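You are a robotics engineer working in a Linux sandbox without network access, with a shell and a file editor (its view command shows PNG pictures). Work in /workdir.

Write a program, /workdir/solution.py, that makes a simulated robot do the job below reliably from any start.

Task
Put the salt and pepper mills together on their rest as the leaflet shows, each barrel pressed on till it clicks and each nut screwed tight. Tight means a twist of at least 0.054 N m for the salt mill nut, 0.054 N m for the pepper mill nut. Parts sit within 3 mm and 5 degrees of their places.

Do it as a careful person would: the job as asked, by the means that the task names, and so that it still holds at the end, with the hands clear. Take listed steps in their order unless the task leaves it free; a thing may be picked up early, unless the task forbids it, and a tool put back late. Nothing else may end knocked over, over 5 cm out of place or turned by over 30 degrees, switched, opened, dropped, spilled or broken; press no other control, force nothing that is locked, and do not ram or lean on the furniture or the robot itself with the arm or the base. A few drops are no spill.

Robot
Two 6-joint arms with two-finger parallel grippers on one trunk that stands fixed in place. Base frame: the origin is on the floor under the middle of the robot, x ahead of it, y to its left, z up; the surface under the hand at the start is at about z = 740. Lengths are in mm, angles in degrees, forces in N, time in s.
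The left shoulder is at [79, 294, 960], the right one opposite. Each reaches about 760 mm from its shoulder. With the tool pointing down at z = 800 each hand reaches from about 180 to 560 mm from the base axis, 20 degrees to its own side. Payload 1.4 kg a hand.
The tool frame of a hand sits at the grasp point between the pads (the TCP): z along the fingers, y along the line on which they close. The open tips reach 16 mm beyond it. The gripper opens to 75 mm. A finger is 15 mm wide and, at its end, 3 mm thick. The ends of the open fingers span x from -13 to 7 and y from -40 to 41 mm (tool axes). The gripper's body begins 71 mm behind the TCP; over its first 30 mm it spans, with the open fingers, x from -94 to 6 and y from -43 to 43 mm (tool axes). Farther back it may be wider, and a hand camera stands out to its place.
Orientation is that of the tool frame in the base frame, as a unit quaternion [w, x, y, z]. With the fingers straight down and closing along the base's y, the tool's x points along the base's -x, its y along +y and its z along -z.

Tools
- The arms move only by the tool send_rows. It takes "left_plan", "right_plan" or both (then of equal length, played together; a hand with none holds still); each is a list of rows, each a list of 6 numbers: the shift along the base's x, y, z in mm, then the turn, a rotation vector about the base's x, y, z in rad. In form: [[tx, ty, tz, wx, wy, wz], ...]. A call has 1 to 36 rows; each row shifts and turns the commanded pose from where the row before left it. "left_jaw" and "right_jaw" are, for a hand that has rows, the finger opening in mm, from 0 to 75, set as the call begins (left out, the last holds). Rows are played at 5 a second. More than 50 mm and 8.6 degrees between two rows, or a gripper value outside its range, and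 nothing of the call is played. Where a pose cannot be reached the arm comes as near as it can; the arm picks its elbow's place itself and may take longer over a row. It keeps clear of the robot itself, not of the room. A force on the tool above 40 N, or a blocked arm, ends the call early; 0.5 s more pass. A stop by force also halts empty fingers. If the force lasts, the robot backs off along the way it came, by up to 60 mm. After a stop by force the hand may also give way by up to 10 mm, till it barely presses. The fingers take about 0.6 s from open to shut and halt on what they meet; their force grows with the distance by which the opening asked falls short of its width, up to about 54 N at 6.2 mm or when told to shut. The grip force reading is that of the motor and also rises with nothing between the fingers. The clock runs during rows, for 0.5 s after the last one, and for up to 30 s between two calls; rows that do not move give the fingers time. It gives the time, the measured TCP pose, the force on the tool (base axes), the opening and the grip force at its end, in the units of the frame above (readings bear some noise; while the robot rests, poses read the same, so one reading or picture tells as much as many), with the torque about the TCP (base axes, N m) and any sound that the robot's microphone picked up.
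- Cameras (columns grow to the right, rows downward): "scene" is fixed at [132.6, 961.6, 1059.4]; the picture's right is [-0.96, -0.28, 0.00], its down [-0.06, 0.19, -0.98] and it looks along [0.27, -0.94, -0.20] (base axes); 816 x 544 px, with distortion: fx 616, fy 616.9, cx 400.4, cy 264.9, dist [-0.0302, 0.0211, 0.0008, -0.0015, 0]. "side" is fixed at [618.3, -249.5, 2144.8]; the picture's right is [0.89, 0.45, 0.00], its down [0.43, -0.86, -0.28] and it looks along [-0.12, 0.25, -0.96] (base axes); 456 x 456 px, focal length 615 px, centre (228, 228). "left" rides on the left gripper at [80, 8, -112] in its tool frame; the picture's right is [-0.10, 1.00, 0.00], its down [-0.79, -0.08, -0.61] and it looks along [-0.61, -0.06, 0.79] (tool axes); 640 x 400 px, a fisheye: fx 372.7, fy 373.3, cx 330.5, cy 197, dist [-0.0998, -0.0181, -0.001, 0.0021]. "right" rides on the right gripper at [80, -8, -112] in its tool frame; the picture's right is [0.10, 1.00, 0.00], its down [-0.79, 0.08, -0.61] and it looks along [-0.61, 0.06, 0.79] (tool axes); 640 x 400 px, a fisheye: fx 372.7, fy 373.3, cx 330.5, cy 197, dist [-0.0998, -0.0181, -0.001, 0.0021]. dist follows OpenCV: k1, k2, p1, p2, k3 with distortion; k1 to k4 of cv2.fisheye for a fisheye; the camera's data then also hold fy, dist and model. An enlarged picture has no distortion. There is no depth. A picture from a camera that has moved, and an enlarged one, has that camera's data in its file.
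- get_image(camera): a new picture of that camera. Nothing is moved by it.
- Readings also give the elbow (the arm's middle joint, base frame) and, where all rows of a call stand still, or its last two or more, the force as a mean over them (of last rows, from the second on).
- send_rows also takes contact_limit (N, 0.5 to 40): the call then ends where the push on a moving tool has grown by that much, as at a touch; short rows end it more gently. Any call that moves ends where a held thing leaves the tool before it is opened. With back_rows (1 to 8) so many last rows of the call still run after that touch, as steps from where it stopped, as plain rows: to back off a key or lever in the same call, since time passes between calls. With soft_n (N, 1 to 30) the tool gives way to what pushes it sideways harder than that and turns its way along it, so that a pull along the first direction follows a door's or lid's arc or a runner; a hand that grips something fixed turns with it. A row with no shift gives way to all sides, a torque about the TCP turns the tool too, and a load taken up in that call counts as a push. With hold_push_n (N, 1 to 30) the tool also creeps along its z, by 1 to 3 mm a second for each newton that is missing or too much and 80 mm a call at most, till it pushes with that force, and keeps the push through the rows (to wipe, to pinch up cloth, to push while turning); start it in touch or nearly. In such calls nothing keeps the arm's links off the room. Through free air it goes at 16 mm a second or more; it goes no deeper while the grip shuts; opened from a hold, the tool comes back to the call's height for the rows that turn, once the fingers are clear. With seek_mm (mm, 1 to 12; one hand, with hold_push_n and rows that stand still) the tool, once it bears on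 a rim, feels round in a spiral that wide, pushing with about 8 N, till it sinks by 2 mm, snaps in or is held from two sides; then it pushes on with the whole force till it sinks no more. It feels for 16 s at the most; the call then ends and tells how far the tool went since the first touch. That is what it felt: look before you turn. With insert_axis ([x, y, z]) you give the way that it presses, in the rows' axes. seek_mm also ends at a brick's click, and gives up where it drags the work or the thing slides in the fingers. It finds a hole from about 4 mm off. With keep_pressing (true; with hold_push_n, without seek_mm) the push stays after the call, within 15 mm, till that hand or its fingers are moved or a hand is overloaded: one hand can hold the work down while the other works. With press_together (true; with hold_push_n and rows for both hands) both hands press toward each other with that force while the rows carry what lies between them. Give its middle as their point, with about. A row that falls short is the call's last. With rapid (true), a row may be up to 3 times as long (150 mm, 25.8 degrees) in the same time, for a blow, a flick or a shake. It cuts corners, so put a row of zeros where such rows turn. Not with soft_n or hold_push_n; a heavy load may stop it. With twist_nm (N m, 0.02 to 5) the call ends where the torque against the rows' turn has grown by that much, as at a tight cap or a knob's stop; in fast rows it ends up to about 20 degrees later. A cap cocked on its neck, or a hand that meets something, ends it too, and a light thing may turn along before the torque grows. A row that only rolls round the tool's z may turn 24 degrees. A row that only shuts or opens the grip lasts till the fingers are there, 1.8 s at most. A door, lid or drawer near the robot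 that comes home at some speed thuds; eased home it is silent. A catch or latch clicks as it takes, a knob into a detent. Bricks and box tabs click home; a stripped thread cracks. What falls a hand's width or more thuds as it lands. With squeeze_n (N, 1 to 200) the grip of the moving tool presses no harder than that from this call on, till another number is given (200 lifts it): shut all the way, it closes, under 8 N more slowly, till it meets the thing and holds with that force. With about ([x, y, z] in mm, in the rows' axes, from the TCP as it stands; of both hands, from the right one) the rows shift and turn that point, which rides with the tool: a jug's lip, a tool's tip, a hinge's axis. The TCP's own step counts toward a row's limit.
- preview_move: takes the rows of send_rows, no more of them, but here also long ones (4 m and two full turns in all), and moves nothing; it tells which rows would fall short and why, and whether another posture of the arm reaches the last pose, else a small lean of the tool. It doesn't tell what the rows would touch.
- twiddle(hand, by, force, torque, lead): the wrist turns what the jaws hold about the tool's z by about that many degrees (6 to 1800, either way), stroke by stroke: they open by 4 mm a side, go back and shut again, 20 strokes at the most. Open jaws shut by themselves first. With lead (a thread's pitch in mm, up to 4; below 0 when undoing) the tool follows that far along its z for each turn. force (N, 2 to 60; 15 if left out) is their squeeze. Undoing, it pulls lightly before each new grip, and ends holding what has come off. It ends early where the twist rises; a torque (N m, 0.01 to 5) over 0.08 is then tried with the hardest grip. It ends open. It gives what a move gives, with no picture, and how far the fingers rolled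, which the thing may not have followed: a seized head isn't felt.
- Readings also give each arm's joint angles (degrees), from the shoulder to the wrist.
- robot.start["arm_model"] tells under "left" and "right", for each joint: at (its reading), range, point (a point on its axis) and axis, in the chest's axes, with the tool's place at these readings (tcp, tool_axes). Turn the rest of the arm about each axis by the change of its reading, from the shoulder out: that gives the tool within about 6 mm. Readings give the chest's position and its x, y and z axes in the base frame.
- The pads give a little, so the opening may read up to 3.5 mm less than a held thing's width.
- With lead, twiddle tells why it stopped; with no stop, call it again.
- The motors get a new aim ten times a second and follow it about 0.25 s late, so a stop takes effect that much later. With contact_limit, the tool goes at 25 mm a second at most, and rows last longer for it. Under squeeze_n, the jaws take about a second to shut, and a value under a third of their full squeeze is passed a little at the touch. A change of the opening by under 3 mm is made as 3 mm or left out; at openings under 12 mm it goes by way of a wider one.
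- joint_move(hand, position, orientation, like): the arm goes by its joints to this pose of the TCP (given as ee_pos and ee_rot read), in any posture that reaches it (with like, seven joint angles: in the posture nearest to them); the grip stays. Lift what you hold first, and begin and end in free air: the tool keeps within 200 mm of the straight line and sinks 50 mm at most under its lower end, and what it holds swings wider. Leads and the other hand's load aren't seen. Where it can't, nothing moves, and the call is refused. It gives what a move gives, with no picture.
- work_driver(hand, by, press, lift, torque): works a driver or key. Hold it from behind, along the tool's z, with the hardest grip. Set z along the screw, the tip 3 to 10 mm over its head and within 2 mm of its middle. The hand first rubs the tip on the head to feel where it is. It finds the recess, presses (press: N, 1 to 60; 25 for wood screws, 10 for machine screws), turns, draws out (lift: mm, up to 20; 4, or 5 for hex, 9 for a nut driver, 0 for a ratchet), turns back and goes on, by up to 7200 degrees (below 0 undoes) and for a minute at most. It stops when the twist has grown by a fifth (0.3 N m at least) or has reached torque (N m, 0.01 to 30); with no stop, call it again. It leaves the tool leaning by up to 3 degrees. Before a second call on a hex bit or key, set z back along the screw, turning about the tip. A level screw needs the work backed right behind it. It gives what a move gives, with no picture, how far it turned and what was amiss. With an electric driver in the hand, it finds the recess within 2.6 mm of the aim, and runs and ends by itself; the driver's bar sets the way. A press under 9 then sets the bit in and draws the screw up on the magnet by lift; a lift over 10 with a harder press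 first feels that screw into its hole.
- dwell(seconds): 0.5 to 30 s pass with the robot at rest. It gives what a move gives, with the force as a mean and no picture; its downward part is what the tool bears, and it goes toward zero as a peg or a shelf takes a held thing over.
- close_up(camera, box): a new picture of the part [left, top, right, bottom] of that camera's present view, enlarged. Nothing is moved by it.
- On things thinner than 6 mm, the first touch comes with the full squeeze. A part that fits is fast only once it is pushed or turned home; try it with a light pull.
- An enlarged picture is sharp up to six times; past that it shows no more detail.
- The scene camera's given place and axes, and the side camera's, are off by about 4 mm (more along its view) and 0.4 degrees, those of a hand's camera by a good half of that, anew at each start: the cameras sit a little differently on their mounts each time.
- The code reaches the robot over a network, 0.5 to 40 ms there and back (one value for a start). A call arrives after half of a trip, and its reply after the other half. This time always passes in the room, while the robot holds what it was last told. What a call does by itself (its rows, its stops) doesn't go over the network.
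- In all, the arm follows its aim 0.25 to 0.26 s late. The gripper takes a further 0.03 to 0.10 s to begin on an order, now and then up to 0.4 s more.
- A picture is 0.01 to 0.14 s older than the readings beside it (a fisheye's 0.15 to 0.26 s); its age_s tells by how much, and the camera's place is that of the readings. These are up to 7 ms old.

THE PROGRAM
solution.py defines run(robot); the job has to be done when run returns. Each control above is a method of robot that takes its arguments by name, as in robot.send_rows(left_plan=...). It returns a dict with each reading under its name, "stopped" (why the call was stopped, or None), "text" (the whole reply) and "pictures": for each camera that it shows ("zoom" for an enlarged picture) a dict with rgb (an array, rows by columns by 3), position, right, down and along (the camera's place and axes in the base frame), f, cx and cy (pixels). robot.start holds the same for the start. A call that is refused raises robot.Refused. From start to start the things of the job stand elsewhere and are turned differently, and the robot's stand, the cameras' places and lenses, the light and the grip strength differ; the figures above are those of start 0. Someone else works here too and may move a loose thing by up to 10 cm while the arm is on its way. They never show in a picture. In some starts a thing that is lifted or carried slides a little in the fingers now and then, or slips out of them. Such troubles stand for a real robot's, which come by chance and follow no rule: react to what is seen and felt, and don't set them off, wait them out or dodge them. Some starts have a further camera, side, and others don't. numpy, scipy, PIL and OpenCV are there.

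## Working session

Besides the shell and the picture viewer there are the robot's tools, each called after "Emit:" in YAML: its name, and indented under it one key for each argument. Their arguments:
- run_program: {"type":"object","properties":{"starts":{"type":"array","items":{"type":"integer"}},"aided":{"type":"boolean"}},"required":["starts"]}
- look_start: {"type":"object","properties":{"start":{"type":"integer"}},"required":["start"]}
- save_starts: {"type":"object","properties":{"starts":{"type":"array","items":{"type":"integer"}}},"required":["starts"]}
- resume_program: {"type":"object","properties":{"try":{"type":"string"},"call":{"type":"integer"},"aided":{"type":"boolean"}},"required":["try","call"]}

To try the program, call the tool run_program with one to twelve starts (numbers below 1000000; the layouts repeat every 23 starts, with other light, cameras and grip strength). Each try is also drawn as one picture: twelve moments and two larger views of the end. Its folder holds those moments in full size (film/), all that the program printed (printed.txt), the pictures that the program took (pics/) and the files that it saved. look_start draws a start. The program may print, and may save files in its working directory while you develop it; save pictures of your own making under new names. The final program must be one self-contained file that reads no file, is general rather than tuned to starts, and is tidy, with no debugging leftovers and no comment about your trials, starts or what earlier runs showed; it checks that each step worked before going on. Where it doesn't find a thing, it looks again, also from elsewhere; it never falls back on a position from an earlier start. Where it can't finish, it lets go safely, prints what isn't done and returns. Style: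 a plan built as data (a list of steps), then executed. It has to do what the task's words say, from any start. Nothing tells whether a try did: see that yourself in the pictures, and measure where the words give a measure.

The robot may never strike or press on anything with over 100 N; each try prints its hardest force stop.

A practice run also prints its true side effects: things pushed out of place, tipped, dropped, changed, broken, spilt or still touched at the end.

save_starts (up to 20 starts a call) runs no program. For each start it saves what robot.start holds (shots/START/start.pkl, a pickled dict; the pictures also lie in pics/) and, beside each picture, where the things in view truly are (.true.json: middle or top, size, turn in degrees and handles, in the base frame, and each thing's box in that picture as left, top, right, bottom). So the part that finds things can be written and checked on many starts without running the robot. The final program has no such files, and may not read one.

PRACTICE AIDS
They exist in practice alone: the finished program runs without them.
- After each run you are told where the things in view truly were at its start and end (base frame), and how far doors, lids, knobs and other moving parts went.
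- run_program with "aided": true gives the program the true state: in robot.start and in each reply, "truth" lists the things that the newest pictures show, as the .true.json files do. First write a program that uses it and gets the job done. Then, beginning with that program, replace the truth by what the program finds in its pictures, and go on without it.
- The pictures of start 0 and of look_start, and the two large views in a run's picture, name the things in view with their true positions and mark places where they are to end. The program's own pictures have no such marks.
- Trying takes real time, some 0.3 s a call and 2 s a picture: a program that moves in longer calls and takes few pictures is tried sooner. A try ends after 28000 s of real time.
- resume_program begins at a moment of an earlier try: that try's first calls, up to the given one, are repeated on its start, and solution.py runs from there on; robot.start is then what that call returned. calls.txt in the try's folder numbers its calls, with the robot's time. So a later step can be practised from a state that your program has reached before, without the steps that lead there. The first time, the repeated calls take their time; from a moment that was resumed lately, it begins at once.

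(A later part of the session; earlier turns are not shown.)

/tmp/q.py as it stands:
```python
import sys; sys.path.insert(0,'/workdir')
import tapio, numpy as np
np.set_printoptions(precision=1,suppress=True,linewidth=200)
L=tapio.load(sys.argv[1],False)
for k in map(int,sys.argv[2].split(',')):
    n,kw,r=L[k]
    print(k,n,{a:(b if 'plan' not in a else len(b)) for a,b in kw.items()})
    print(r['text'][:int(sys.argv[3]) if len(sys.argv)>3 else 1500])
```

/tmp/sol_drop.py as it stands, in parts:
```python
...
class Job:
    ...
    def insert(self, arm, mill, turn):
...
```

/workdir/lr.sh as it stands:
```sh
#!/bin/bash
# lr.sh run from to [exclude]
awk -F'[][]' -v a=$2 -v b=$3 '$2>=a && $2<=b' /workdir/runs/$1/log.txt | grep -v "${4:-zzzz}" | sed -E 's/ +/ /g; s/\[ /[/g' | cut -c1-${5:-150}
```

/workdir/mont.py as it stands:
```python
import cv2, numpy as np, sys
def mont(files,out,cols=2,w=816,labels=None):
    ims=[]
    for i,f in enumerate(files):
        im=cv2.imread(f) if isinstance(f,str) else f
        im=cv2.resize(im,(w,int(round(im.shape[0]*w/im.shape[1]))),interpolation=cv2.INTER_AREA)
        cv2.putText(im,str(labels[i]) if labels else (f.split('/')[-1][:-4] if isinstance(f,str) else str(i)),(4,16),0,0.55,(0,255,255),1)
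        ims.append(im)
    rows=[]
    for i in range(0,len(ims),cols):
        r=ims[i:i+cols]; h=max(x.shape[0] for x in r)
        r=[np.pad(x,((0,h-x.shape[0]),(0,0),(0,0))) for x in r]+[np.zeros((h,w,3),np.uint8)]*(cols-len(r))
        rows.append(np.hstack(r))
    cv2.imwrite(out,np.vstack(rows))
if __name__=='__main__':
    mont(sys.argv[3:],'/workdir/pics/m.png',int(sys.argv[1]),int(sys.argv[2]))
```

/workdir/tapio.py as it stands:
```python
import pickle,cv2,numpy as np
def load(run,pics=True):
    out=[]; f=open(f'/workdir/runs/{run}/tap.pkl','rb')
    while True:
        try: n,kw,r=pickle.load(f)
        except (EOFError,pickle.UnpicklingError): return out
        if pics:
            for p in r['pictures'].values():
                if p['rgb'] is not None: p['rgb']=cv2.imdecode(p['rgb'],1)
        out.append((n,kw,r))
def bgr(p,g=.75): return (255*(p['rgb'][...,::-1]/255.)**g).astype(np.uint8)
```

```bash
cd /workdir && ./lr.sh 023_start16 1342 1385 "key"; python3 /tmp/q.py 023_start16 1360,1363,1366 900 | grep -v "^left\|chest"
```

```text
[1342] v313 l see head 0.58 s3 n123 d[0.3 1.2 -0.7 0.1 -0.6] 
[1342] SEATED salt nut [2.3 -1.8 1.2] tilt 1.1 TRUE rest(506.0,-163.0,750.0 y-83.0 t0) foot(510.0,-113.0,767.0 y-136.0 t0) shaft(510.0,-114.0,829.0 y-
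[1342] ===== 22 fit the pepper mill's nut clock 1952 real 3465 cpu 165
[1342] PLAN nut at [308.8 -126.6 748.9] right pitch 18 bearing 40 pick 1.7 total 1.9
[1346] v314 r see nut 0.60 s2 n164 d[0.4 0.4 0.5 -0.1 0.5] 
[1348] v315 r see nut 0.61 s0 n161 d[0.3 0.3 0. 0.4 -0. ] 
[1356] grip nut 19.2 force [0.4 0.1 0.1] pads on part [-2.4 -1.6 7.2]
[1358] v316 r see nut 0.67 s1 n124 d[0.8 0.8 -0.2 0.5 -0.6] 
[1358] place 0.23117978456597332 True [514.6 -216.2 905.5]
[1359] WATCH cost 0.2 dist 300 from vertical 69 own 45 apart 91
[1361] v317 r see nut 0.63 s0 n120 d[0.1 0.2 -0.2 0.2 0.1] 
[1362] v318 l see nut 0.61 s0 n56 d[0.1 -0.4 0. -0.7 0.1] 
[1362] line_up miss [-5.6 -2.7 6.1] turn [-1.2 -0.6 -0.4]
[1364] v319 r see nut 0.65 s0 n124 d[0.1 0.3 -0.2 0.2 0.1] 
[1365] v320 l see nut 0.64 s1 n56 d[0. 0.1 0. -0.7 0.5] 
[1365] line_up miss [-4.2 -3.2 1.5] turn [-1. -0.2 0. ]
[1367] v321 r see nut 0.64 s0 n128 d[0. 0.2 -0.1 0.3 0.1] 
[1368] v322 l see nut 0.64 s2 n48 d[-0.5 0.1 0.3 -0.7 0.8] 
[1368] line_up miss [-3.1 -3.7 -4.4] turn [-0.9 0.4 -0.1]
[1370] lower 16.5 p0 miss [-9. -5.7 -11.8] F [-3.2 0.1 -1.1]
[1371] lower 3.2 p0 miss [-8.3 -5.4 -3.6] F [2. 0.5 5.7]
[1372] lower -1.8 p0 miss [-8.2 -5.5 1.2] F [0.6 0.3 6.6]
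[1373] lower -4.3 p0 miss [-8.2 -5.5 3.7] F [-0.5 0.2 5.5]
[1374] lower -4.1 p1 miss [-8.1 -5.5 3.3] F [-1. -0.1 4.7]
[1375] lower -4.3 p2 miss [-8.2 -5.3 3.5] F [-1.6 -1. 5.9]
[1376] lower -4.4 p3 miss [-8.1 -5.9 3.2] F [-3.4 -0.5 7. ]
[1376] met -1.188656994721896
[1379] !! send_rows None heard: thud
[1381] v323 l see nut 0.12 s2 n99 d[-0.2 -0. -0.9 -0.2 -0. ] 
[1382] v324 r see nut 0.22 s9 n76 d[-0.7 -2. -6.9 0.8 2.9] MOVED
[1383] v325 r see nut 0.17 s8 n91 d[-1.2 -1.6 -5.8 2.4 -1.9] MOVED
[1384] v326 r see nut 0.23 s7 n87 d[-1. -3.8 -8.4 -2.3 8.8] MOVED
[1384] TROUBLE the nut is not where it should be
1360 send_rows {'left_plan': 22}
clock: 1988.0
right_ee_pos: [510.3, -221.6, 947.4]
right_ee_rot: [0.121, -0.404, 0.905, 0.056]
right_force: [-1.1, -0.1, -0.4]
right_mean force: [-1.08, -0.02, -0.25]
right_moment: [-0.03, -0.01, -0.03]
right_opening: 19.2
right_grip_force: 29.4
right_joint angles: [9.7, 40.2, 0.0, 56.7, 71.1, 80.4, -37.4]
right_elbow: [248.0, -267.9, 1161.9]
1363 send_rows {'right_plan': 5}
clock: 1989.8
right_ee_pos: [511.8, -222.1, 942.9]
right_ee_rot: [0.119, -0.407, 0.904, 0.059]
right_force: [-0.1, 0.6, -0.5]
right_moment: [0.01, 0.02, 0.0]
right_opening: 19.2
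right_grip_force: 29.6
right_joint angles: [9.5, 40.9, 0.0, 56.5, 70.9, 80.0, -38.0]
right_elbow: [250.0, -267.9, 1158.8]
right joints allow a turn about the tool's z of: [160.0, -80.0]
1366 send_rows {'right_plan': 5}
clock: 1991.6
right_ee_pos: [512.9, -222.6, 937.1]
right_ee_rot: [0.115, -0.406, 0.905, 0.062]
right_force: [0.1, 0.7, -0.4]
right_moment: [-0.01, 0.0, 0.0]
right_opening: 19.2
right_grip_force: 29.3
right_joint angles: [9.4, 41.8, 0.0, 56.3, 70.8, 79.8, -37.9]
right_elbow: [252.9, -267.9, 1156.9]
right joints allow a turn about the tool's z of: [160.0, -80.0]
```

```bash
cd /workdir && ./lr.sh 023_start22 236 300 "lower" | head -70; python3 mont.py 4 480 runs/023_start22/v/0{88,89,90,91,92,93,94,95}.jpg
```

```text
[237] v86 l see rest 0.82 s2 n203 d[0.3 0.8 0.4 0.1 0.1] MOVED
[237] v86 l see shaft 0.69 s5 n163 d[-0.4 2. 0. -0. -0.2] 
[237] key 27.5 now 29.0 peak 11 next 6 world 176.8
[238] v87 r see rest 0.84 s4 n301 d[-0.9 0.2 -0.6 -0. -0.1] 
[238] v87 r see shaft 0.70 s5 n380 d[0.2 -0.1 0.4 0.3 0.2] 
[238] key 26.5 now 24.0 peak 14 next 6 world 175.9
[238] SEATED pepper shaft [0.6 -0.1 -0.1] tilt 0.2 TRUE foot(406.0,80.0,767.0 y-40.0 t0) shaft(407.0,80.0,829.0 y-4.0 t0)
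[238] ===== 7 fit the salt mill's ring clock 315 real 802 cpu 59
[238] PLAN ring at [694.7 364.4 751. ] left pitch 54 bearing 290 pick 15.6 total 20.7
[242] v88 l see ring 0.78 s3 n167 d[-0.5 -1.1 -1.2 0.1 0.1] 
[242] key 109.5 now 109.5 peak 29 next 13 world 109.5
[244] v89 l see ring 0.72 s2 n151 d[-0.2 0.5 -0.3 0.1 -0.1] 
[244] key 109.5 now 109.0 peak 21 next 12 world 109.5
[252] grip ring 32.8 force [0.7 0.2 0.3] pads on part [0.3 1.4 20.6]
[254] v90 l see ring 0.77 s1 n110 d[-0.2 -0.1 0.3 0.1 -0.1] 
[254] key 108.5 now 107.0 peak 18 next 11 world 108.6
[254] place 4.154790510263232 True [507.2 76.5 774. ]
[257] v91 l see ring 0.73 s1 n118 d[-0. 0. -0.1 -0.4 0.2] 
[257] key 108.5 now 164.0 peak 12 next 12 world -29.2
[257] v91 l see shaft 0.67 s9 n115 d[-2.7 -0.8 -2.1 -0.1 0.5] 
[257] line_up miss [0.5 3.1 7.3] turn [-0.2 -0.3 0.1]
[259] v92 l see ring 0.70 s0 n113 d[-0. -0. -0. -0.2 0.2] 
[259] key 179.5 now 179.5 peak 13 next 13 world 41.7
[259] v92 l see shaft 0.70 s11 n134 d[-0.9 -1.3 -1.5 -0.2 0.2] 
[259] line_up miss [0.5 0.9 -1.3] turn [-0.4 0.1 71. ]
[259] TROUBLE a pose is beyond the reach of the left arm
[262] v93 l see ring 0.71 s0 n112 d[0. 0. -0. -0.1 0.1] 
[262] key 179.5 now 179.5 peak 13 next 13 world 41.7
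[262] place 12.047876914691393 False [310. -260. 740.]
[264] v94 l see ring 0.80 s1 n117 d[0.2 -0.5 -0.1 -0.2 0.1] 
[264] key 108.5 now 107.5 peak 20 next 13 world 18.8
[278] v95 l see ring 0.77 s1 n165 d[-0.1 -0.6 -0.4 -0.2 -0.1] 
[278] key 108.5 now 108.5 peak 31 next 12 world 19.1
[278] PLAN ring at [311.5 -262.8 751. ] right pitch -18 bearing 0 pick 0.0 total 10.5
[282] v96 r see ring 0.85 s2 n185 d[0.5 -0.9 0.7 0.2 0.3] 
[282] key 108.5 now 108.5 peak 45 next 18 world 19.1
[284] v97 r see ring 0.84 s3 n188 d[-0.1 -0.6 -0.1 0.2 0.3] 
[284] key 108.5 now 108.5 peak 44 next 18 world 19.1
[287] grip ring 32.8 force [0. 0.1 -0.1] pads on part [0.4 0.3 19.4]
[289] v98 r see ring 0.78 s2 n158 d[0.5 0.1 0.2 0.2 0.2] 
[289] key 108.5 now 108.5 peak 41 next 14 world 19.2
[289] place 10.81157208046837 False [310. -20. 740.]
[291] v99 r see ring 0.71 s0 n160 d[-0. 0. 0.1 0.2 -0. ] 
[291] key 108.5 now 108.5 peak 36 next 14 world -29.8
```

View /workdir/pics/m.png

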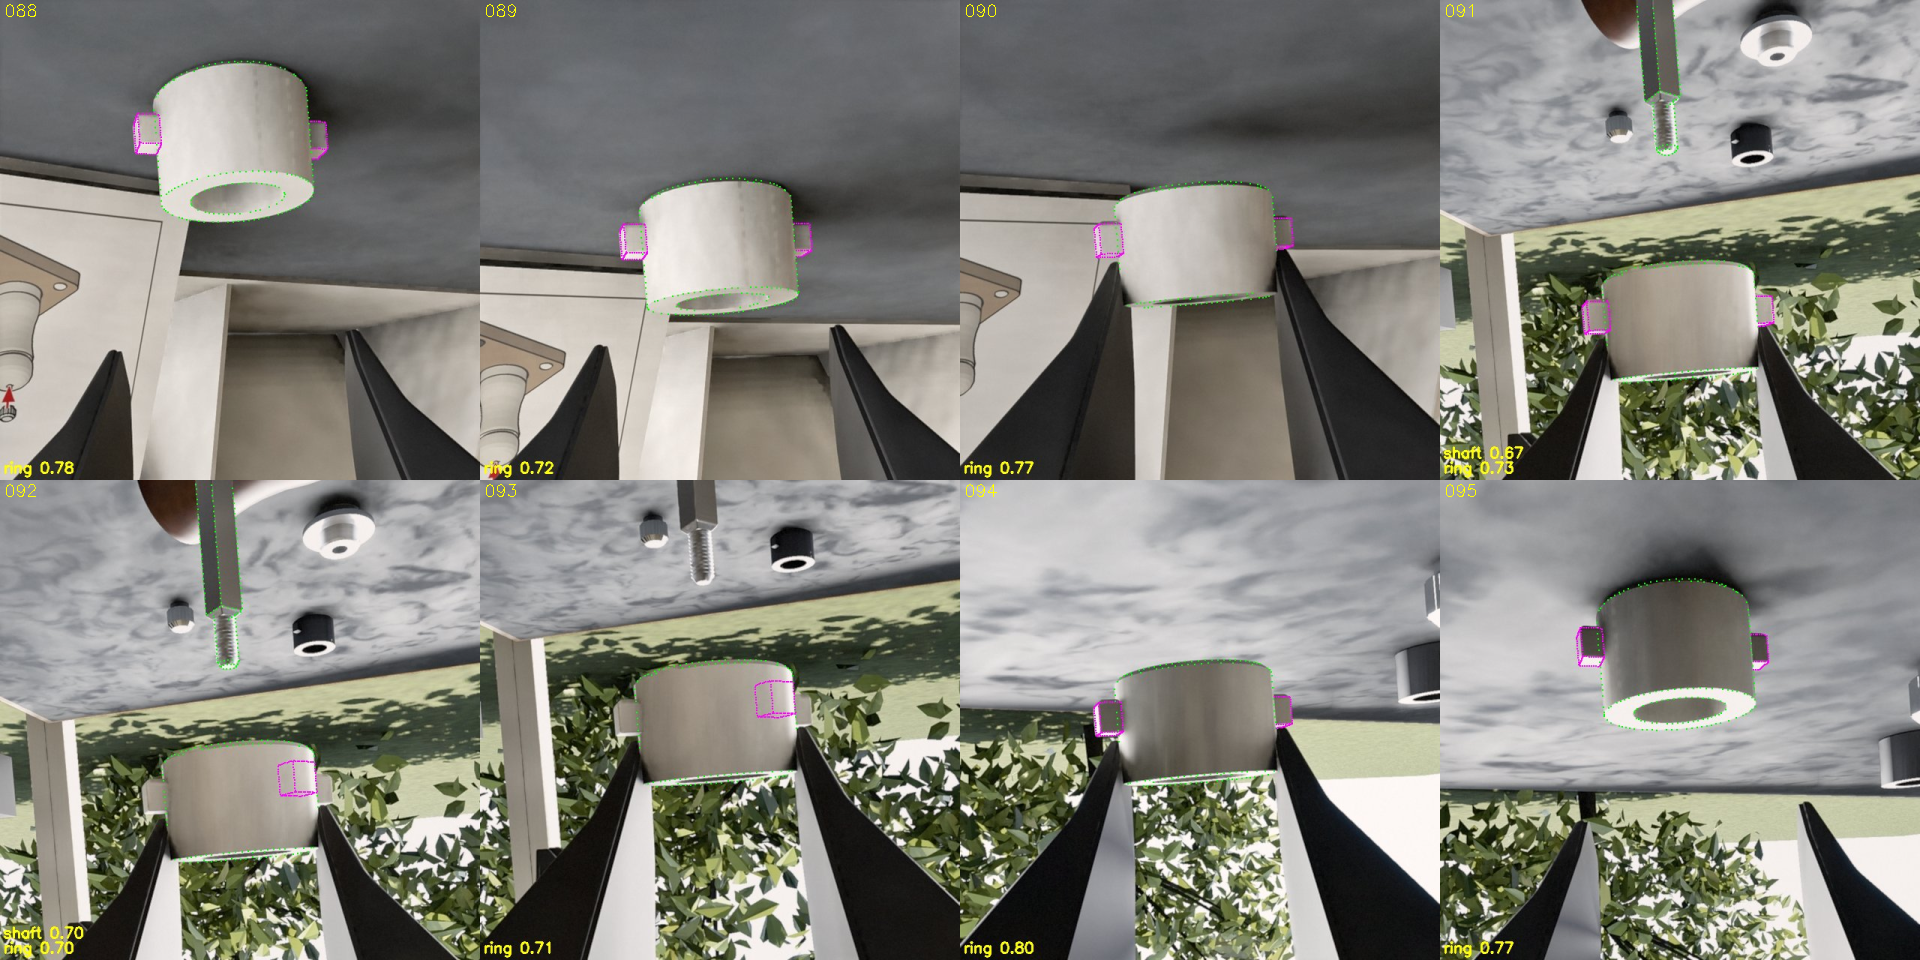

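```bash
cd /workdir && ./lr.sh 023_start14 172 203 "key"; echo; ./lr.sh 023_start15 150 200 "key\|inspect"
```

```text
[172] v77 r see shaft 0.63 s10 n396 d[-1.2 -0.2 -0.9 -1.6 5.6] MOVED
[180] grip shaft 7.3 force [1.3 0.3 -0.1] pads on part [-1.1 1.1 70.4]
[183] v78 r see shaft 0.59 s16 n205 d[5. 1.2 1.5 0.2 -1.6] 
[183] place 0.055163671281019566 True [390.1 58.5 756.3]
[184] WATCH cost 1.3 dist 350 from vertical 61 own 36 apart 81
[187] v79 r see rest 0.05 s0 n252 d[0. -0.1 0.2 0. 0. ] 
[187] v79 r see shaft 0.28 s5 n169 d[-4.8 -4.2 -3.1 -4. 5.3] MOVED
[187] v79 r see foot 0.04 s0 n340 d[0.1 0.1 -0.2 -0. -0. ] 
[188] v80 l see rest 0.70 s3 n232 d[-0.9 0.5 -0.3 0.2 -0.1] 
[188] v80 l see shaft 0.05 s0 n173 d[0. -0.3 0.2 -0. -0.1] 
[188] v80 l see foot 0.72 s1 n406 d[-0.2 0.2 0.1 -0.1 0. ] 
[189] v81 r see rest 0.08 s0 n305 d[0.2 0.1 -0.2 0.1 0.1] 
[189] v81 r see shaft 0.26 s4 n169 d[-5.2 -4.8 -2. -4.1 5.2] MOVED
[190] v82 r see rest 0.07 s1 n380 d[0. -0.1 0.2 0. -0.1] 
[190] v82 r see shaft 0.32 s11 n220 d[-8.6 -8.1 6.4 3. -6.1] MOVED
[190] TROUBLE the shaft is not where it should be
[196] v83 r see rest 0.86 s7 n152 d[-2.5 0.6 -0.8 0.1 0.4] 
[196] v83 r see shaft 0.30 s8 n162 d[-7.5 -6.2 0.2 -4.6 6.7] MOVED
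[197] v84 r see rest 0.84 s1 n225 d[-0. 0. 0. 0.1 0.1] 
[197] v84 r see shaft 0.36 s4 n165 d[-8.4 -6.8 1.7 -3.6 6.7] MOVED
[198] TROUBLE a pose is beyond the reach of the right arm
[200] TROUBLE a pose is beyond the reach of the right arm
[203] v85 r see shaft 0.37 s9 n159 d[-8.4 -7. 0.4 -5.2 7.5] MOVED

[150] v67 l see foot 0.65 s0 n476 d[0.2 -0.1 -0.1 -0. -0.1] 
[150] v67 l see rest 0.85 s10 n120 d[-0. -0.5 -0.5 0.2 0.1] 
[151] v68 r see foot 0.80 s3 n206 d[-0.1 -0.8 0.5 0.1 0.2] 
[151] v68 r see rest 0.66 s2 n237 d[0.1 -0.1 0.1 0.1 -0.1] 
[151] line_up miss [0.9 1.7 1.2] turn [-0.4 0.2 -0.3]
[152] lower 25.2 p0 miss [0.3 0.7 0. ] F [1. -0.3 0.3]
[153] lower 20.2 p0 miss [0.5 -0.3 0.7] F [0. 0.2 0.8]
[154] !! send_rows stopped in row 1 (left hand): the held thing left the tool; the commanded pose is now the measured one stopped in row 1 (left hand)
[154] TROUBLE the left arm was stopped: stopped in row 1 (left hand): the held thing left the tool; the commanded pose is now the measured one
[164] v69 l see rest 0.85 s2 n133 d[-0.4 -0.4 -0.8 -0.1 0.1] 
[164] v69 l see foot 0.68 s3 n539 d[0.8 -0.8 -0. -0.1 -0.1] 
[164] PLAN shaft at [621.3 -65. 828. ] right pitch 42 bearing 220 pick 1.2 total 1.6
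[168] v70 r see shaft 0.58 s3 n371 d[0.3 -0.6 -0.5 -0.3 0.1] 
[170] v71 r see shaft 0.68 s2 n380 d[-0.1 -0.1 0.2 -0.2 0.2] 
[176] grip shaft 7.2 force [-0.9 -0.7 0.1] pads on part [1.7 -1.4 73.5]
[178] v72 r see shaft 0.69 s8 n234 d[-1.4 -0.6 -0.6 -0.4 0.7] 
[178] place 0.43539843214697344 True [486.7 179.2 755.9]
[179] WATCH cost 0.8 dist 300 from vertical 69 own 49 apart 83
[181] v73 r see shaft 0.20 s3 n191 d[2. 0.7 -1.5 0. -0.5] MOVED
[181] v73 r see foot 0.56 s4 n134 d[-1.6 -1.6 0.4 0. 0.3] 
[182] v74 l see rest 0.78 s5 n215 d[-1. 0.2 -1.2 0.2 -0.1] 
[182] v74 l see shaft 0.27 s3 n185 d[0.3 -0.1 -0. 0.4 -0.5] 
[182] v74 l see foot 0.61 s4 n364 d[-0.5 1.2 0.5 -0.1 -0.4] 
[183] v75 r see shaft 0.09 s1 n200 d[0.3 -0.1 -0.1 -0.2 -0.2] 
[184] v76 r see shaft 0.24 s6 n53 d[16.2 20.1 59.2 12.4 -10.8] MOVED
[184] TROUBLE the shaft is not where it should be
[184] ===== 5 fit the salt mill's shaft clock 259 real 514 cpu 55
[190] v77 r see shaft 0.17 s9 n131 d[-5.2 -8. 25. -5.3 3.3] MOVED
[191] v78 r see shaft 0.23 s6 n47 d[18.2 22.7 59. 14.1 -12. ] MOVED
[192] TROUBLE a pose is beyond the reach of the right arm
[194] TROUBLE a pose is beyond the reach of the right arm
[197] v79 r see shaft 0.19 s10 n137 d[-6. -8.7 25.7 -5.9 4. ] MOVED
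[198] v80 r see shaft 0.10 s1 n198 d[0.1 -0. -0.1 0. 0. ] 
[198] TROUBLE a pose is beyond the reach of the right arm
```

```bash
cd /workdir && python3 mont.py 4 480 runs/023_start14/v/0{77,78,79,80,83}.jpg runs/023_start15/v/0{72,73,74}.jpg
```

```text
(no output)
```

View /workdir/pics/m.png

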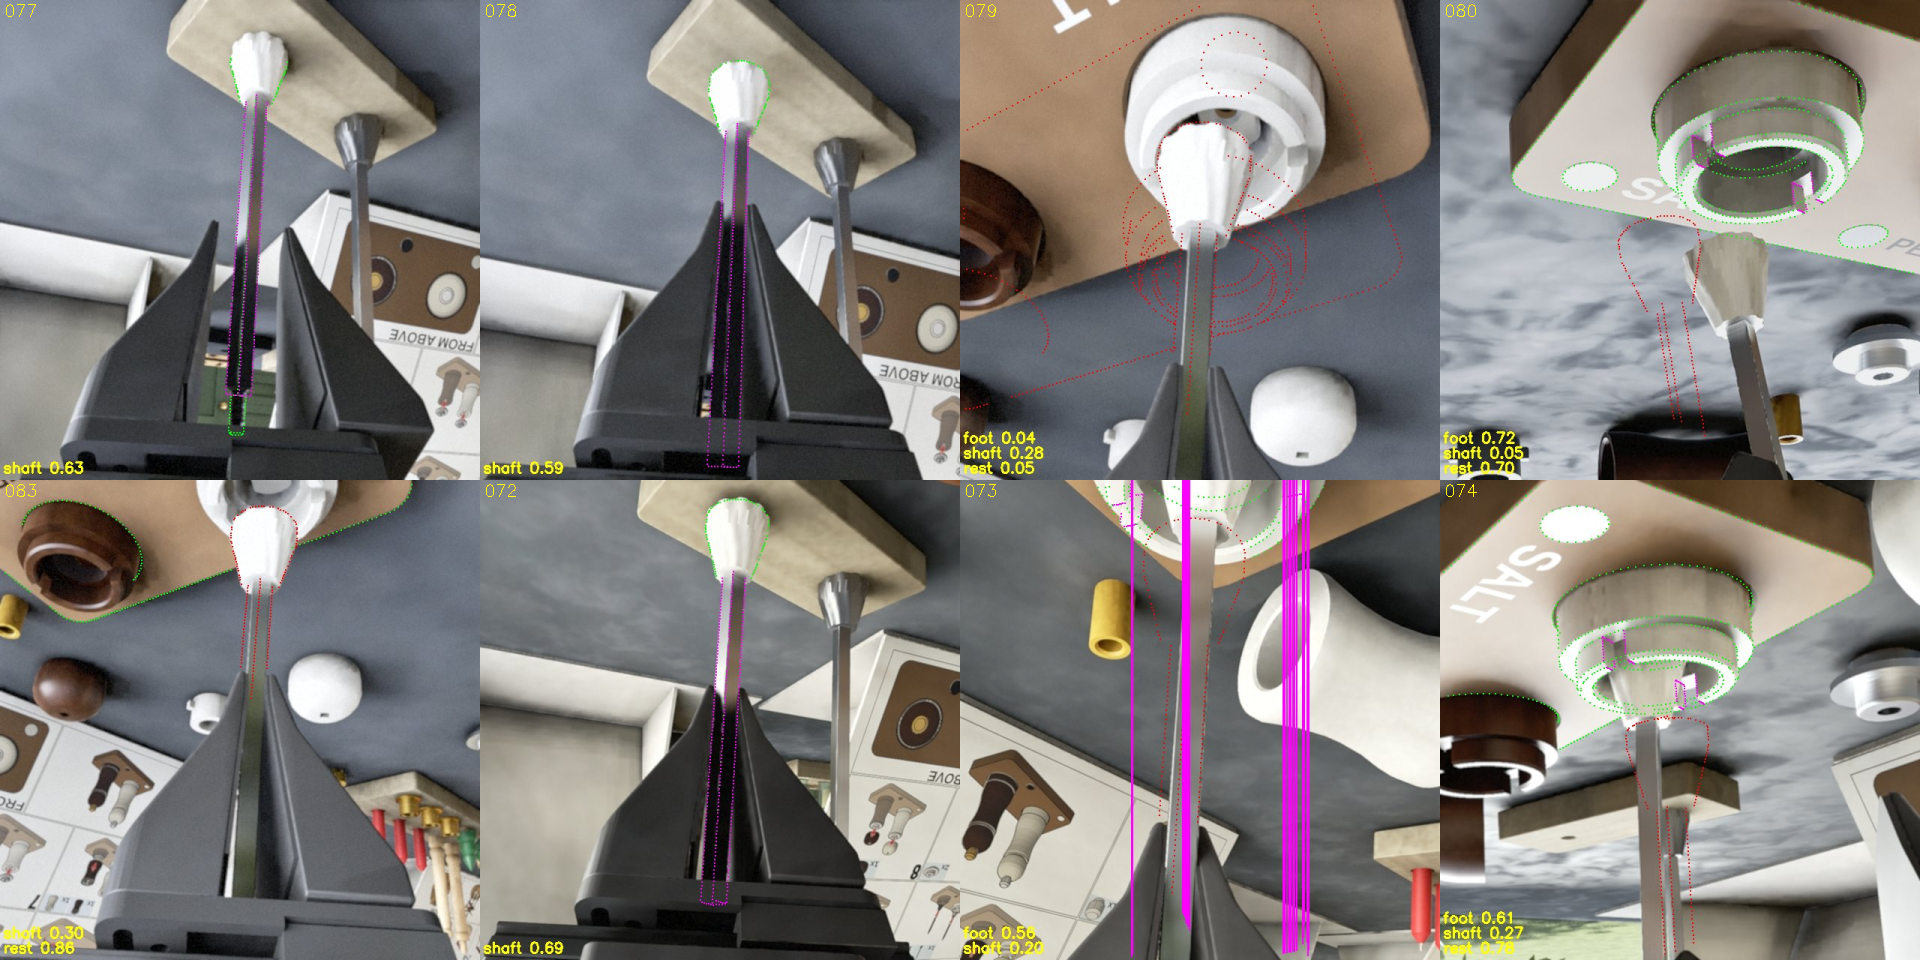

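```bash
cd /workdir && cat > /tmp/q2.py <<'E'
import sys; sys.path.insert(0,'/workdir')
import tapio, numpy as np
np.set_printoptions(precision=1,suppress=True,linewidth=200)
L=tapio.load(sys.argv[1],False); side=sys.argv[4]
for k in range(int(sys.argv[2]),int(sys.argv[3])+1):
    n,kw,r=L[k]
    print(k,n[:5],{a:(b if 'plan' not in a else len(b)) for a,b in kw.items() if a!='box'},r.get('clock'),r.get(side+'_ee_pos'),r.get(side+'_joint angles'),r.get(side+'_opening'),r.get(side+'_force'))
E
python3 /tmp/q2.py 023_start14 180 197 right; python3 /tmp/q2.py 023_start15 175 190 right; grep -h "grip shaft" runs/02[123]_start*/log.txt | awk '{print $4}' | sort | uniq -c; cat m/c_vision.py
```

```text
180 send_ {'right_plan': 6, 'squeeze_n': 32, 'right_jaw': 0.0} 251.2 [596.5, -128.5, 829.0] [17.9, 68.0, 0.0, 33.6, 57.1, 90.8, 0.7] 7.3 [1.0, 1.1, -0.1]
181 send_ {'right_plan': 9} 253.6 [592.8, -130.2, 843.5] [17.9, 68.4, 0.0, 29.2, 61.9, 90.8, 0.7] 7.3 [-0.5, -0.8, 0.0]
182 send_ {'right_plan': 2} 254.5 [592.8, -130.1, 843.6] [17.9, 68.4, 0.0, 29.2, 61.9, 90.8, 0.7] 7.3 [0.0, 0.2, -0.4]
183 close {'camera': 'right'} None None None None None
184 send_ {'right_plan': 16} 258.7 [368.6, 16.1, 854.2] [46.6, 35.3, 0.0, 86.6, 40.7, 93.4, 3.9] 5.5 [-3.6, -5.5, -1.5]
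185 send_ {'left_plan': 17} 262.9 [383.2, 33.7, 864.3] [46.6, 35.3, 0.0, 85.1, 37.4, 92.9, 3.9] 5.4 [-2.2, -0.6, -0.6]
186 send_ {'left_plan': 3, 'left_jaw': 75.0} 264.0 [383.3, 33.8, 864.4] [46.6, 35.3, 0.0, 85.1, 37.4, 92.9, 3.9] 5.4 [-1.3, -1.1, -0.5]
187 close {'camera': 'right'} None None None None None
188 close {'camera': 'left'} None None None None None
189 close {'camera': 'right'} None None None None None
190 close {'camera': 'right'} None None None None None
191 send_ {'right_plan': 3} 266.6 [379.5, 30.7, 863.2] [46.6, 35.4, 0.0, 84.9, 38.7, 92.8, 3.9] 5.4 [0.7, -0.2, 0.3]
192 send_ {'right_plan': 2} 267.5 [379.5, 30.7, 863.2] [46.6, 35.4, 0.0, 84.9, 38.7, 92.8, 3.9] 5.4 [-0.1, 0.0, -0.5]
193 send_ {'right_plan': 6} 269.3 [386.7, 40.2, 871.9] [46.6, 35.6, 0.0, 83.0, 38.2, 92.3, 4.1] 5.4 [-0.5, 0.7, -1.6]
194 send_ {'left_plan': 3} 270.4 [386.7, 40.2, 871.9] [46.6, 35.6, 0.0, 83.0, 38.2, 92.3, 4.1] 5.4 [-0.6, 0.8, -0.8]
195 send_ {'left_plan': 2} 271.4 [386.8, 40.2, 872.0] [46.6, 35.6, 0.0, 83.0, 38.2, 92.3, 4.1] 5.4 [-0.4, -0.7, -1.1]
196 close {'camera': 'right'} None None None None None
197 close {'camera': 'right'} None None None None None
175 send_ {'right_plan': 1} 246.8 [615.9, -53.9, 852.9] [24.7, 49.6, 0.0, 73.8, 8.6, 95.1, 7.6] 22.3 [-1.1, -1.1, 0.0]
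176 send_ {'right_plan': 6, 'squeeze_n': 32, 'right_jaw': 0.0} 249.1 [617.1, -53.5, 854.0] [24.7, 49.6, 0.0, 73.8, 8.2, 95.1, 7.6] 7.2 [-1.0, -0.4, 0.4]
177 send_ {'right_plan': 6} 250.9 [614.6, -54.5, 859.8] [24.7, 49.4, 0.0, 72.0, 11.7, 95.1, 7.6] 7.2 [-0.3, -0.2, -1.1]
178 close {'camera': 'right'} None None None None None
179 send_ {'right_plan': 16} 255.1 [476.5, 194.2, 893.2] [50.1, 57.0, 0.0, 51.5, 22.2, 92.0, 3.8] 5.1 [-0.7, -1.5, -0.4]
180 send_ {'left_plan': 17} 259.2 [477.0, 194.6, 893.1] [50.1, 57.1, 0.0, 51.3, 22.2, 91.9, 3.8] 5.1 [-2.0, -0.3, -1.0]
181 close {'camera': 'right'} None None None None None
182 close {'camera': 'left'} None None None None None
183 close {'camera': 'right'} None None None None None
184 close {'camera': 'right'} None None None None None
185 send_ {'right_plan': 3} 261.5 [476.8, 194.9, 893.0] [50.1, 57.1, 0.0, 51.3, 22.2, 92.0, 3.8] 5.1 [-0.1, 0.2, 0.5]
186 send_ {'right_plan': 2} 262.4 [476.8, 194.9, 893.0] [50.1, 57.1, 0.0, 51.3, 22.2, 92.0, 3.8] 5.1 [-0.3, -0.8, -0.5]
187 send_ {'right_plan': 4} 263.8 [475.8, 193.9, 894.6] [50.1, 57.2, 0.0, 50.5, 23.5, 91.9, 3.7] 5.1 [-0.9, -0.8, -0.3]
188 send_ {'left_plan': 3} 264.9 [475.8, 193.9, 894.7] [50.1, 57.2, 0.0, 50.5, 23.5, 91.9, 3.7] 5.1 [-0.8, -0.6, -0.4]
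189 send_ {'left_plan': 2} 265.8 [475.8, 193.9, 894.7] [50.1, 57.2, 0.0, 50.5, 23.5, 91.9, 3.7] 5.1 [-1.5, -0.7, -0.7]
190 close {'camera': 'right'} None None None None None
      1 4.8
      1 5.0
      3 5.1
      6 5.2
      7 5.3
     11 5.4
      6 5.5
      4 5.6
      1 6.9
      2 7.0
      1 7.1
      4 7.2
      2 7.3
      2 7.4
      1 7.5
from b_shapes import *


# ---------------------------------------------------------------- pictures and model fitting

FINGER_HULLS = [Hull([(x, y, z) for x, z, thick in outline for y in (0, thick)]) for outline in (
    ((5.5, 15, 2.8), (-6.5, 14, 2.8), (6.5, -14, 7), (-27, -14, 5)),
    ((6.5, -14, 7), (-27, -14, 5), (6, -55, 24), (6, -71, 24), (-70, -58, 20), (-70, -71, 24)))]
PALM_HULL = Hull(box_corners((-94, -45, -101), (6, 45, -70)))
Fit = namedtuple('Fit', 'pose support points surprise information pull')


def hand_hides(eye, points, opening, grow):
    """Which points the hand hides from the eye, all in tool axes."""
    hidden = PALM_HULL.hides(eye, points, grow)
    for mirror, hull in itertools.product(([1, 1, 1], [1, -1, 1]), FINGER_HULLS):
        hidden |= hull.hides(eye * mirror - [0, opening / 2, 0], points * mirror - [0, opening / 2, 0], grow)
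    return hidden


def thinned(edges, count):
    return pick_edges(edges, np.linspace(0, len(edges.points) - 1, count).astype(int))


def sample(image, pixels):
    flat = pixels.reshape(-1, 2).astype(np.float32)
    grid = np.resize(flat, (len(flat) // 1024 + 1, 1024, 2))
    values = cv2.remap(image, grid, None, cv2.INTER_LINEAR, borderMode=cv2.BORDER_REPLICATE)
    return values.reshape(-1, image.shape[2])[:len(flat)].reshape(pixels.shape[:-1] + (-1,))


class View:
    """An enlarged picture, with its edges as a field of doubled angles at several scales."""

    def __init__(self, picture):
        self.rgb = picture['rgb']
        self.f, self.centre = picture['f'], np.array([picture['cx'], picture['cy']]) - 0.5
        self.size = np.array(self.rgb.shape[1::-1])
        self.image = cv2.GaussianBlur((self.rgb.astype(np.float32) / 255 + 0.01) ** 0.7, (0, 0), 0.8)
        gx, gy = (cv2.Sobel(self.image, -1, *order, scale=1 / 8) for order in ((1, 0), (0, 1)))
        doubled = np.dstack([(gx * gx - gy * gy).sum(2), 2 * (gx * gy).sum(2)])
        power = np.hypot(doubled[..., 0], doubled[..., 1])
        self.floor = max(0.009, 3.5 * np.sqrt(np.percentile(power[::4, ::4], 35)))
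        self.contrast = np.sqrt(power)
        crest = cv2.Canny((gx * 8000).astype(np.int16), (gy * 8000).astype(np.int16), 16, 16, L2gradient=True) > 0
        self.fields = {'crest': doubled * (crest / (power + self.floor ** 2))[..., None].astype(np.float32)}

    def field(self, level):
        if level not in self.fields:
            pooled = cv2.resize(self.fields['crest'], None, fx=0.5 ** level, fy=0.5 ** level, interpolation=cv2.INTER_AREA)
            pooled = cv2.GaussianBlur(pooled, (0, 0), 0.9) * np.float32(2.4 * 2 ** level)
            self.fields[level] = pooled / np.maximum(np.hypot(pooled[..., :1], pooled[..., 1:]), 1)
        return self.fields[level]

    def project(self, points):
        return points[..., :2] / np.maximum(points[..., 2:], 1) * self.f + self.centre

    def rays(self, pixels):
        return np.concatenate([(pixels - self.centre) / self.f, np.ones(pixels.shape[:-1] + (1,))], -1)

    def holds(self, pixels, margin=4):
        return ((pixels > margin) & (pixels < self.size - 1 - margin)).all(-1)

    def agreement(self, edges, level):
        """How well the picture bears out each edge sample (camera axes), from 0 to 1, and its pixel."""
        P, T = edges
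        pixels = self.project(P)
        tx, ty = T[..., 0] * P[..., 2] - P[..., 0] * T[..., 2], T[..., 1] * P[..., 2] - P[..., 1] * T[..., 2]
        seen = sample(self.field(level), (pixels + 0.5) * 0.5 ** level - 0.5)
        along = np.maximum((seen[..., 0] * (ty * ty - tx * tx) - seen[..., 1] * 2 * tx * ty) / (tx * tx + ty * ty + 1e-9), 0)
        return along ** 2 / (np.hypot(seen[..., 0], seen[..., 1]) + 1e-3), pixels

    def relief(self, edges):
        """How much a short piece round each edge sample stands out, from 0 to 1, and its stroke in the picture."""
        piece = self.project(edges.points[..., None, :] + edges.tangents[..., None, :] * np.linspace(-0.9, 0.9, 4)[:, None])
        stroke = piece[..., -1, :] - piece[..., 0, :]
        a, b = (sample(self.image, piece + unit(stroke)[..., None, ::-1] * [side, -side]).mean(-2) for side in (1.3, -1.3))
        contrast = np.linalg.norm(a - b, axis=-1) / (np.linalg.norm(a + b, axis=-1) / 2 + 0.3)
        return contrast / (contrast + 0.08), stroke

    def match(self, edges, reach):
        """The nearest edge across each sample: its weight, its offset in pixels, and the sample's plane."""
        P, T = edges
        pixels, plane = self.project(P), unit(np.cross(T, P))
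        normal = unit(plane[:, :2])
        tangent = normal[:, ::-1] * [1, -1]
        offsets = np.arange(-int(reach) - 3, int(reach) + 4)
        strip = sample(self.image, pixels[:, None, None] + offsets[:, None, None] * normal[:, None, None]
                       + np.array([-1.5, 0, 1.5])[:, None] * tangent[:, None, None])
        across = ((strip[:, 2:] - strip[:, :-2]).mean(2) ** 2).sum(-1) / 4
        along = ((strip[:, 1:-1, 2] - strip[:, 1:-1, 0]) ** 2).sum(-1) / 9
        quality = across / (across + self.floor ** 2 + 6 * along)
        slope = np.sqrt(across)
        peak = (slope[:, 1:-1] >= slope[:, :-2]) & (slope[:, 1:-1] > slope[:, 2:])
        merit = peak * quality[:, 1:-1] * slope[:, 1:-1] ** 0.3 * np.exp(-0.5 * (offsets[2:-2] / (0.6 * reach)) ** 2)
        i, j = np.arange(len(P)), merit.argmax(1)
        a, b, c = slope[i, j], slope[i, j + 1], slope[i, j + 2]
        offset = offsets[j + 2] + np.clip(0.5 * (a - c) / np.minimum(a - 2 * b + c, -1e-9), -0.5, 0.5)
        return (merit[i, j] > 0) * quality[i, j + 1] * self.holds(pixels), offset, plane


def normal_motion(view, T, edges, plane):
    """Pixels that each edge sample (in the thing's axes) moves across itself for a twist of the thing."""
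    pixels_a_mm = view.f / carry(T, edges.points)[:, 2] / np.linalg.norm(plane[:, :2], axis=1)
    own = plane @ T[:3, :3]
    return np.c_[own, np.cross(edges.points, own)] * pixels_a_mm[:, None]


def twisted(T, twists):
    out = shift(*twists[:, :3].T)
    out[:, :3, :3] = Rotation.from_rotvec(twists[:, 3:]).as_matrix()
    return T @ out


def best_apart(places, scores, gap, count):
    """Indices of the best scores whose places keep at least the gap between them."""
    chosen, free = [], np.ones(len(scores), bool)
    while free.any() and len(chosen) < count:
        chosen.append(np.where(free, scores, -np.inf).argmax())
        free &= np.abs(places - places[chosen[-1]]).max(1) > gap
    return chosen


def search(view, T, root, edges):
    """Likely poses within a Gaussian prior about T; the columns of root are its axes."""
    seen = moved_edges(T, edges)
    motion = normal_motion(view, T, edges, unit(np.cross(seen.tangents, seen.points))) @ root
    _, spread, axes = np.linalg.svd(motion / np.sqrt(len(motion)), full_matrices=False)
    spread, basis = np.maximum(spread, 1e-3), root @ axes.T
    level = 1
    while level < 5 and np.prod(2 * np.floor(3.5 * spread / 2 ** level) + 1) > 4000:
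        level += 1
    places, reach = np.zeros((1, 6)), 3.5 * spread
    for level in range(level, 0, -1):
        steps = np.minimum(np.floor(reach / 2 ** level), 20)
        places = (places[:, None] + grid(*(np.arange(-n, n + 1) * 2 ** level for n in steps))).reshape(-1, 6)
        odds = ((places / spread) ** 2).sum(1)
        places, odds = places[odds < 20], odds[odds < 20]
        agreement, pixels = view.agreement(moved_edges(twisted(T, places / spread @ basis.T), thinned(edges, 100)), level)
        scores = (agreement * view.holds(pixels)).mean(1) - 0.008 * odds
        places = places[best_apart(places, scores, 1.5 * 2 ** level, 5 if level > 1 else 3)]
        reach = np.minimum(3.5 * spread, 2 ** (level - 1))
    return twisted(T, places / spread @ basis.T)


def refine(view, T, prior, root, edges_at):
    """Gauss-Newton on the edges from the pose T, held to the Gaussian prior."""
    for step, reach in enumerate((4, 4, 3, 2.5, 2, 2)):
        if step in (0, 3):
            edges = edges_at(T)
        if len(edges.points) < 12:
            return None
        weight, offset, plane = view.match(moved_edges(T, edges), reach)
        motion = normal_motion(view, T, edges, plane)
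        support = (weight / (1 + (offset / 1.2) ** 4)).mean()
        weight = weight / (1 + (2.5 * offset / reach) ** 2) ** 2 / 0.7 ** 2
        information = motion.T @ (motion * weight[:, None])
        off = to_twist(inverse(prior) @ T)
        pull = motion.T @ (weight * offset) + information @ off
        sigmas = np.linalg.solve(root.T @ information @ root + np.eye(6), root.T @ pull)
        T = prior @ from_twist(root @ sigmas)
    return Fit(T, support, edges.points, sigmas @ sigmas, information, pull)


def fit(view, prior, covariance, edges_at):
    """The best pose of a thing in camera axes, given a prior and its visible edges for any pose."""
    values, vectors = np.linalg.eigh(covariance)
    root = vectors * np.sqrt(np.maximum(values, 1e-12))
    edges = edges_at(prior)
    if len(edges.points) < 12:
        return None
    fits = [refine(view, T, prior, root, edges_at) for T in search(view, prior, root, edges)]
    return max(filter(None, fits), key=lambda found: found.support - 0.008 * found.surprise, default=None)


class Template:
    """A shape's edges from every direction, to try many poses at once."""

    def __init__(self, shape):
        self.shape = shape
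        angles = np.arange(0, 181, 5) * DEG if shape.round else [0.0]
        views = [thinned(shape.edges(shape.centre + 400 * np.array([np.sin(a), 0, np.cos(a)])), 120) for a in angles]
        self.edges = Edges(*(np.array(field, np.float32) for field in zip(*views)))

    def scores(self, view, open_view, poses, level, every):
        """The mean agreement for each pose in camera axes; what the picture cannot show counts a little."""
        which = np.zeros(len(poses), int)
        if self.shape.round:
            eye = unit(inverse(poses)[:, :3, 3] - self.shape.centre)
            which = np.round(np.arccos(eye[:, 2]) / (5 * DEG)).astype(int)
            poses = poses @ spin(2, np.arctan2(eye[:, 1], eye[:, 0]))
        edges = Edges(*(field[:, every // 2::every][which] for field in self.edges))
        agreement, pixels = view.agreement(moved_edges(poses.astype(np.float32), edges), level)
        cells = np.clip(pixels / 8, 0, np.array(open_view.shape[::-1]) - 1).astype(int)
        return np.where(view.holds(pixels) & open_view[cells[..., 1], cells[..., 0]], agreement, 0.15).mean(1)


def detect(view, camera, open_view, template, resting, spots, floor, count):
    """The best (score, pose) for a shape that lies on the table as resting says.

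    spots(step) gives the places to try and floor(places) their heights; open_view marks the 8 px cells that show the table.
    """
    shape, from_base = template.shape, inverse(camera)
    size = np.ptp(shape.corners, axis=0)
    period = shape.period if not shape.round else 2 * np.pi * (abs(resting[2, 2]) < 0.5)
    anywhere = spots(20)
    if not len(anywhere):
        return []
    pixels_a_mm = view.f / np.percentile(carry(from_base, np.c_[anywhere, np.full(len(anywhere), TABLE)])[:, 2], 30)
    level = int(np.clip(np.log2(pixels_a_mm * np.sort(size)[1] / 6), 1, 4))
    step = 1.2 * 2 ** level / pixels_a_mm
    turns = max(1, round(period * size.max() / 2.5 / step))
    turn_step = period / turns
    places = spots(step)
    places = np.c_[np.repeat(places, turns, 0), np.tile(np.arange(turns) * turn_step, len(places))]

    def poses(at):
        return shift(at[:, 0], at[:, 1], floor(at)) @ spin(2, at[:, 2]) @ resting

    def rate(at, level, every):
        return np.concatenate([template.scores(view, open_view, from_base @ poses(part), level, every)
                               for part in np.array_split(at, len(at) // 8000 + 1)])

    if not len(places):
        return []
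    places = places[np.argsort(-rate(places, level, 6))[:1500]]
    places = places[best_apart(places / [step, step, turn_step + 1e-9], rate(places, level, 2), 1.5, 6 * count)]
    around = grid([-1, 0, 1], [-1, 0, 1], [-1, 0, 1] if period else [0])
    for _ in range(level + 1):
        step, turn_step, level = step / 2, turn_step / 2, max(level - 1, 1)
        trials = places[:, None] + around * [step, step, turn_step]
        scores = rate(trials.reshape(-1, 3), level, 1).reshape(len(places), -1)
        places, scores = trials[np.arange(len(places)), scores.argmax(1)], scores.max(1)
    return [(scores[i], poses(places)[i]) for i in best_apart(places[:, :2], scores, size.min() / 2, count)]
```

```bash
cd /workdir && python3 mont.py 4 480 runs/023_start15/v/0{75,76,77,78,79}.jpg runs/023_start14/v/0{82,84,85}.jpg
```

```text
(no output)
```

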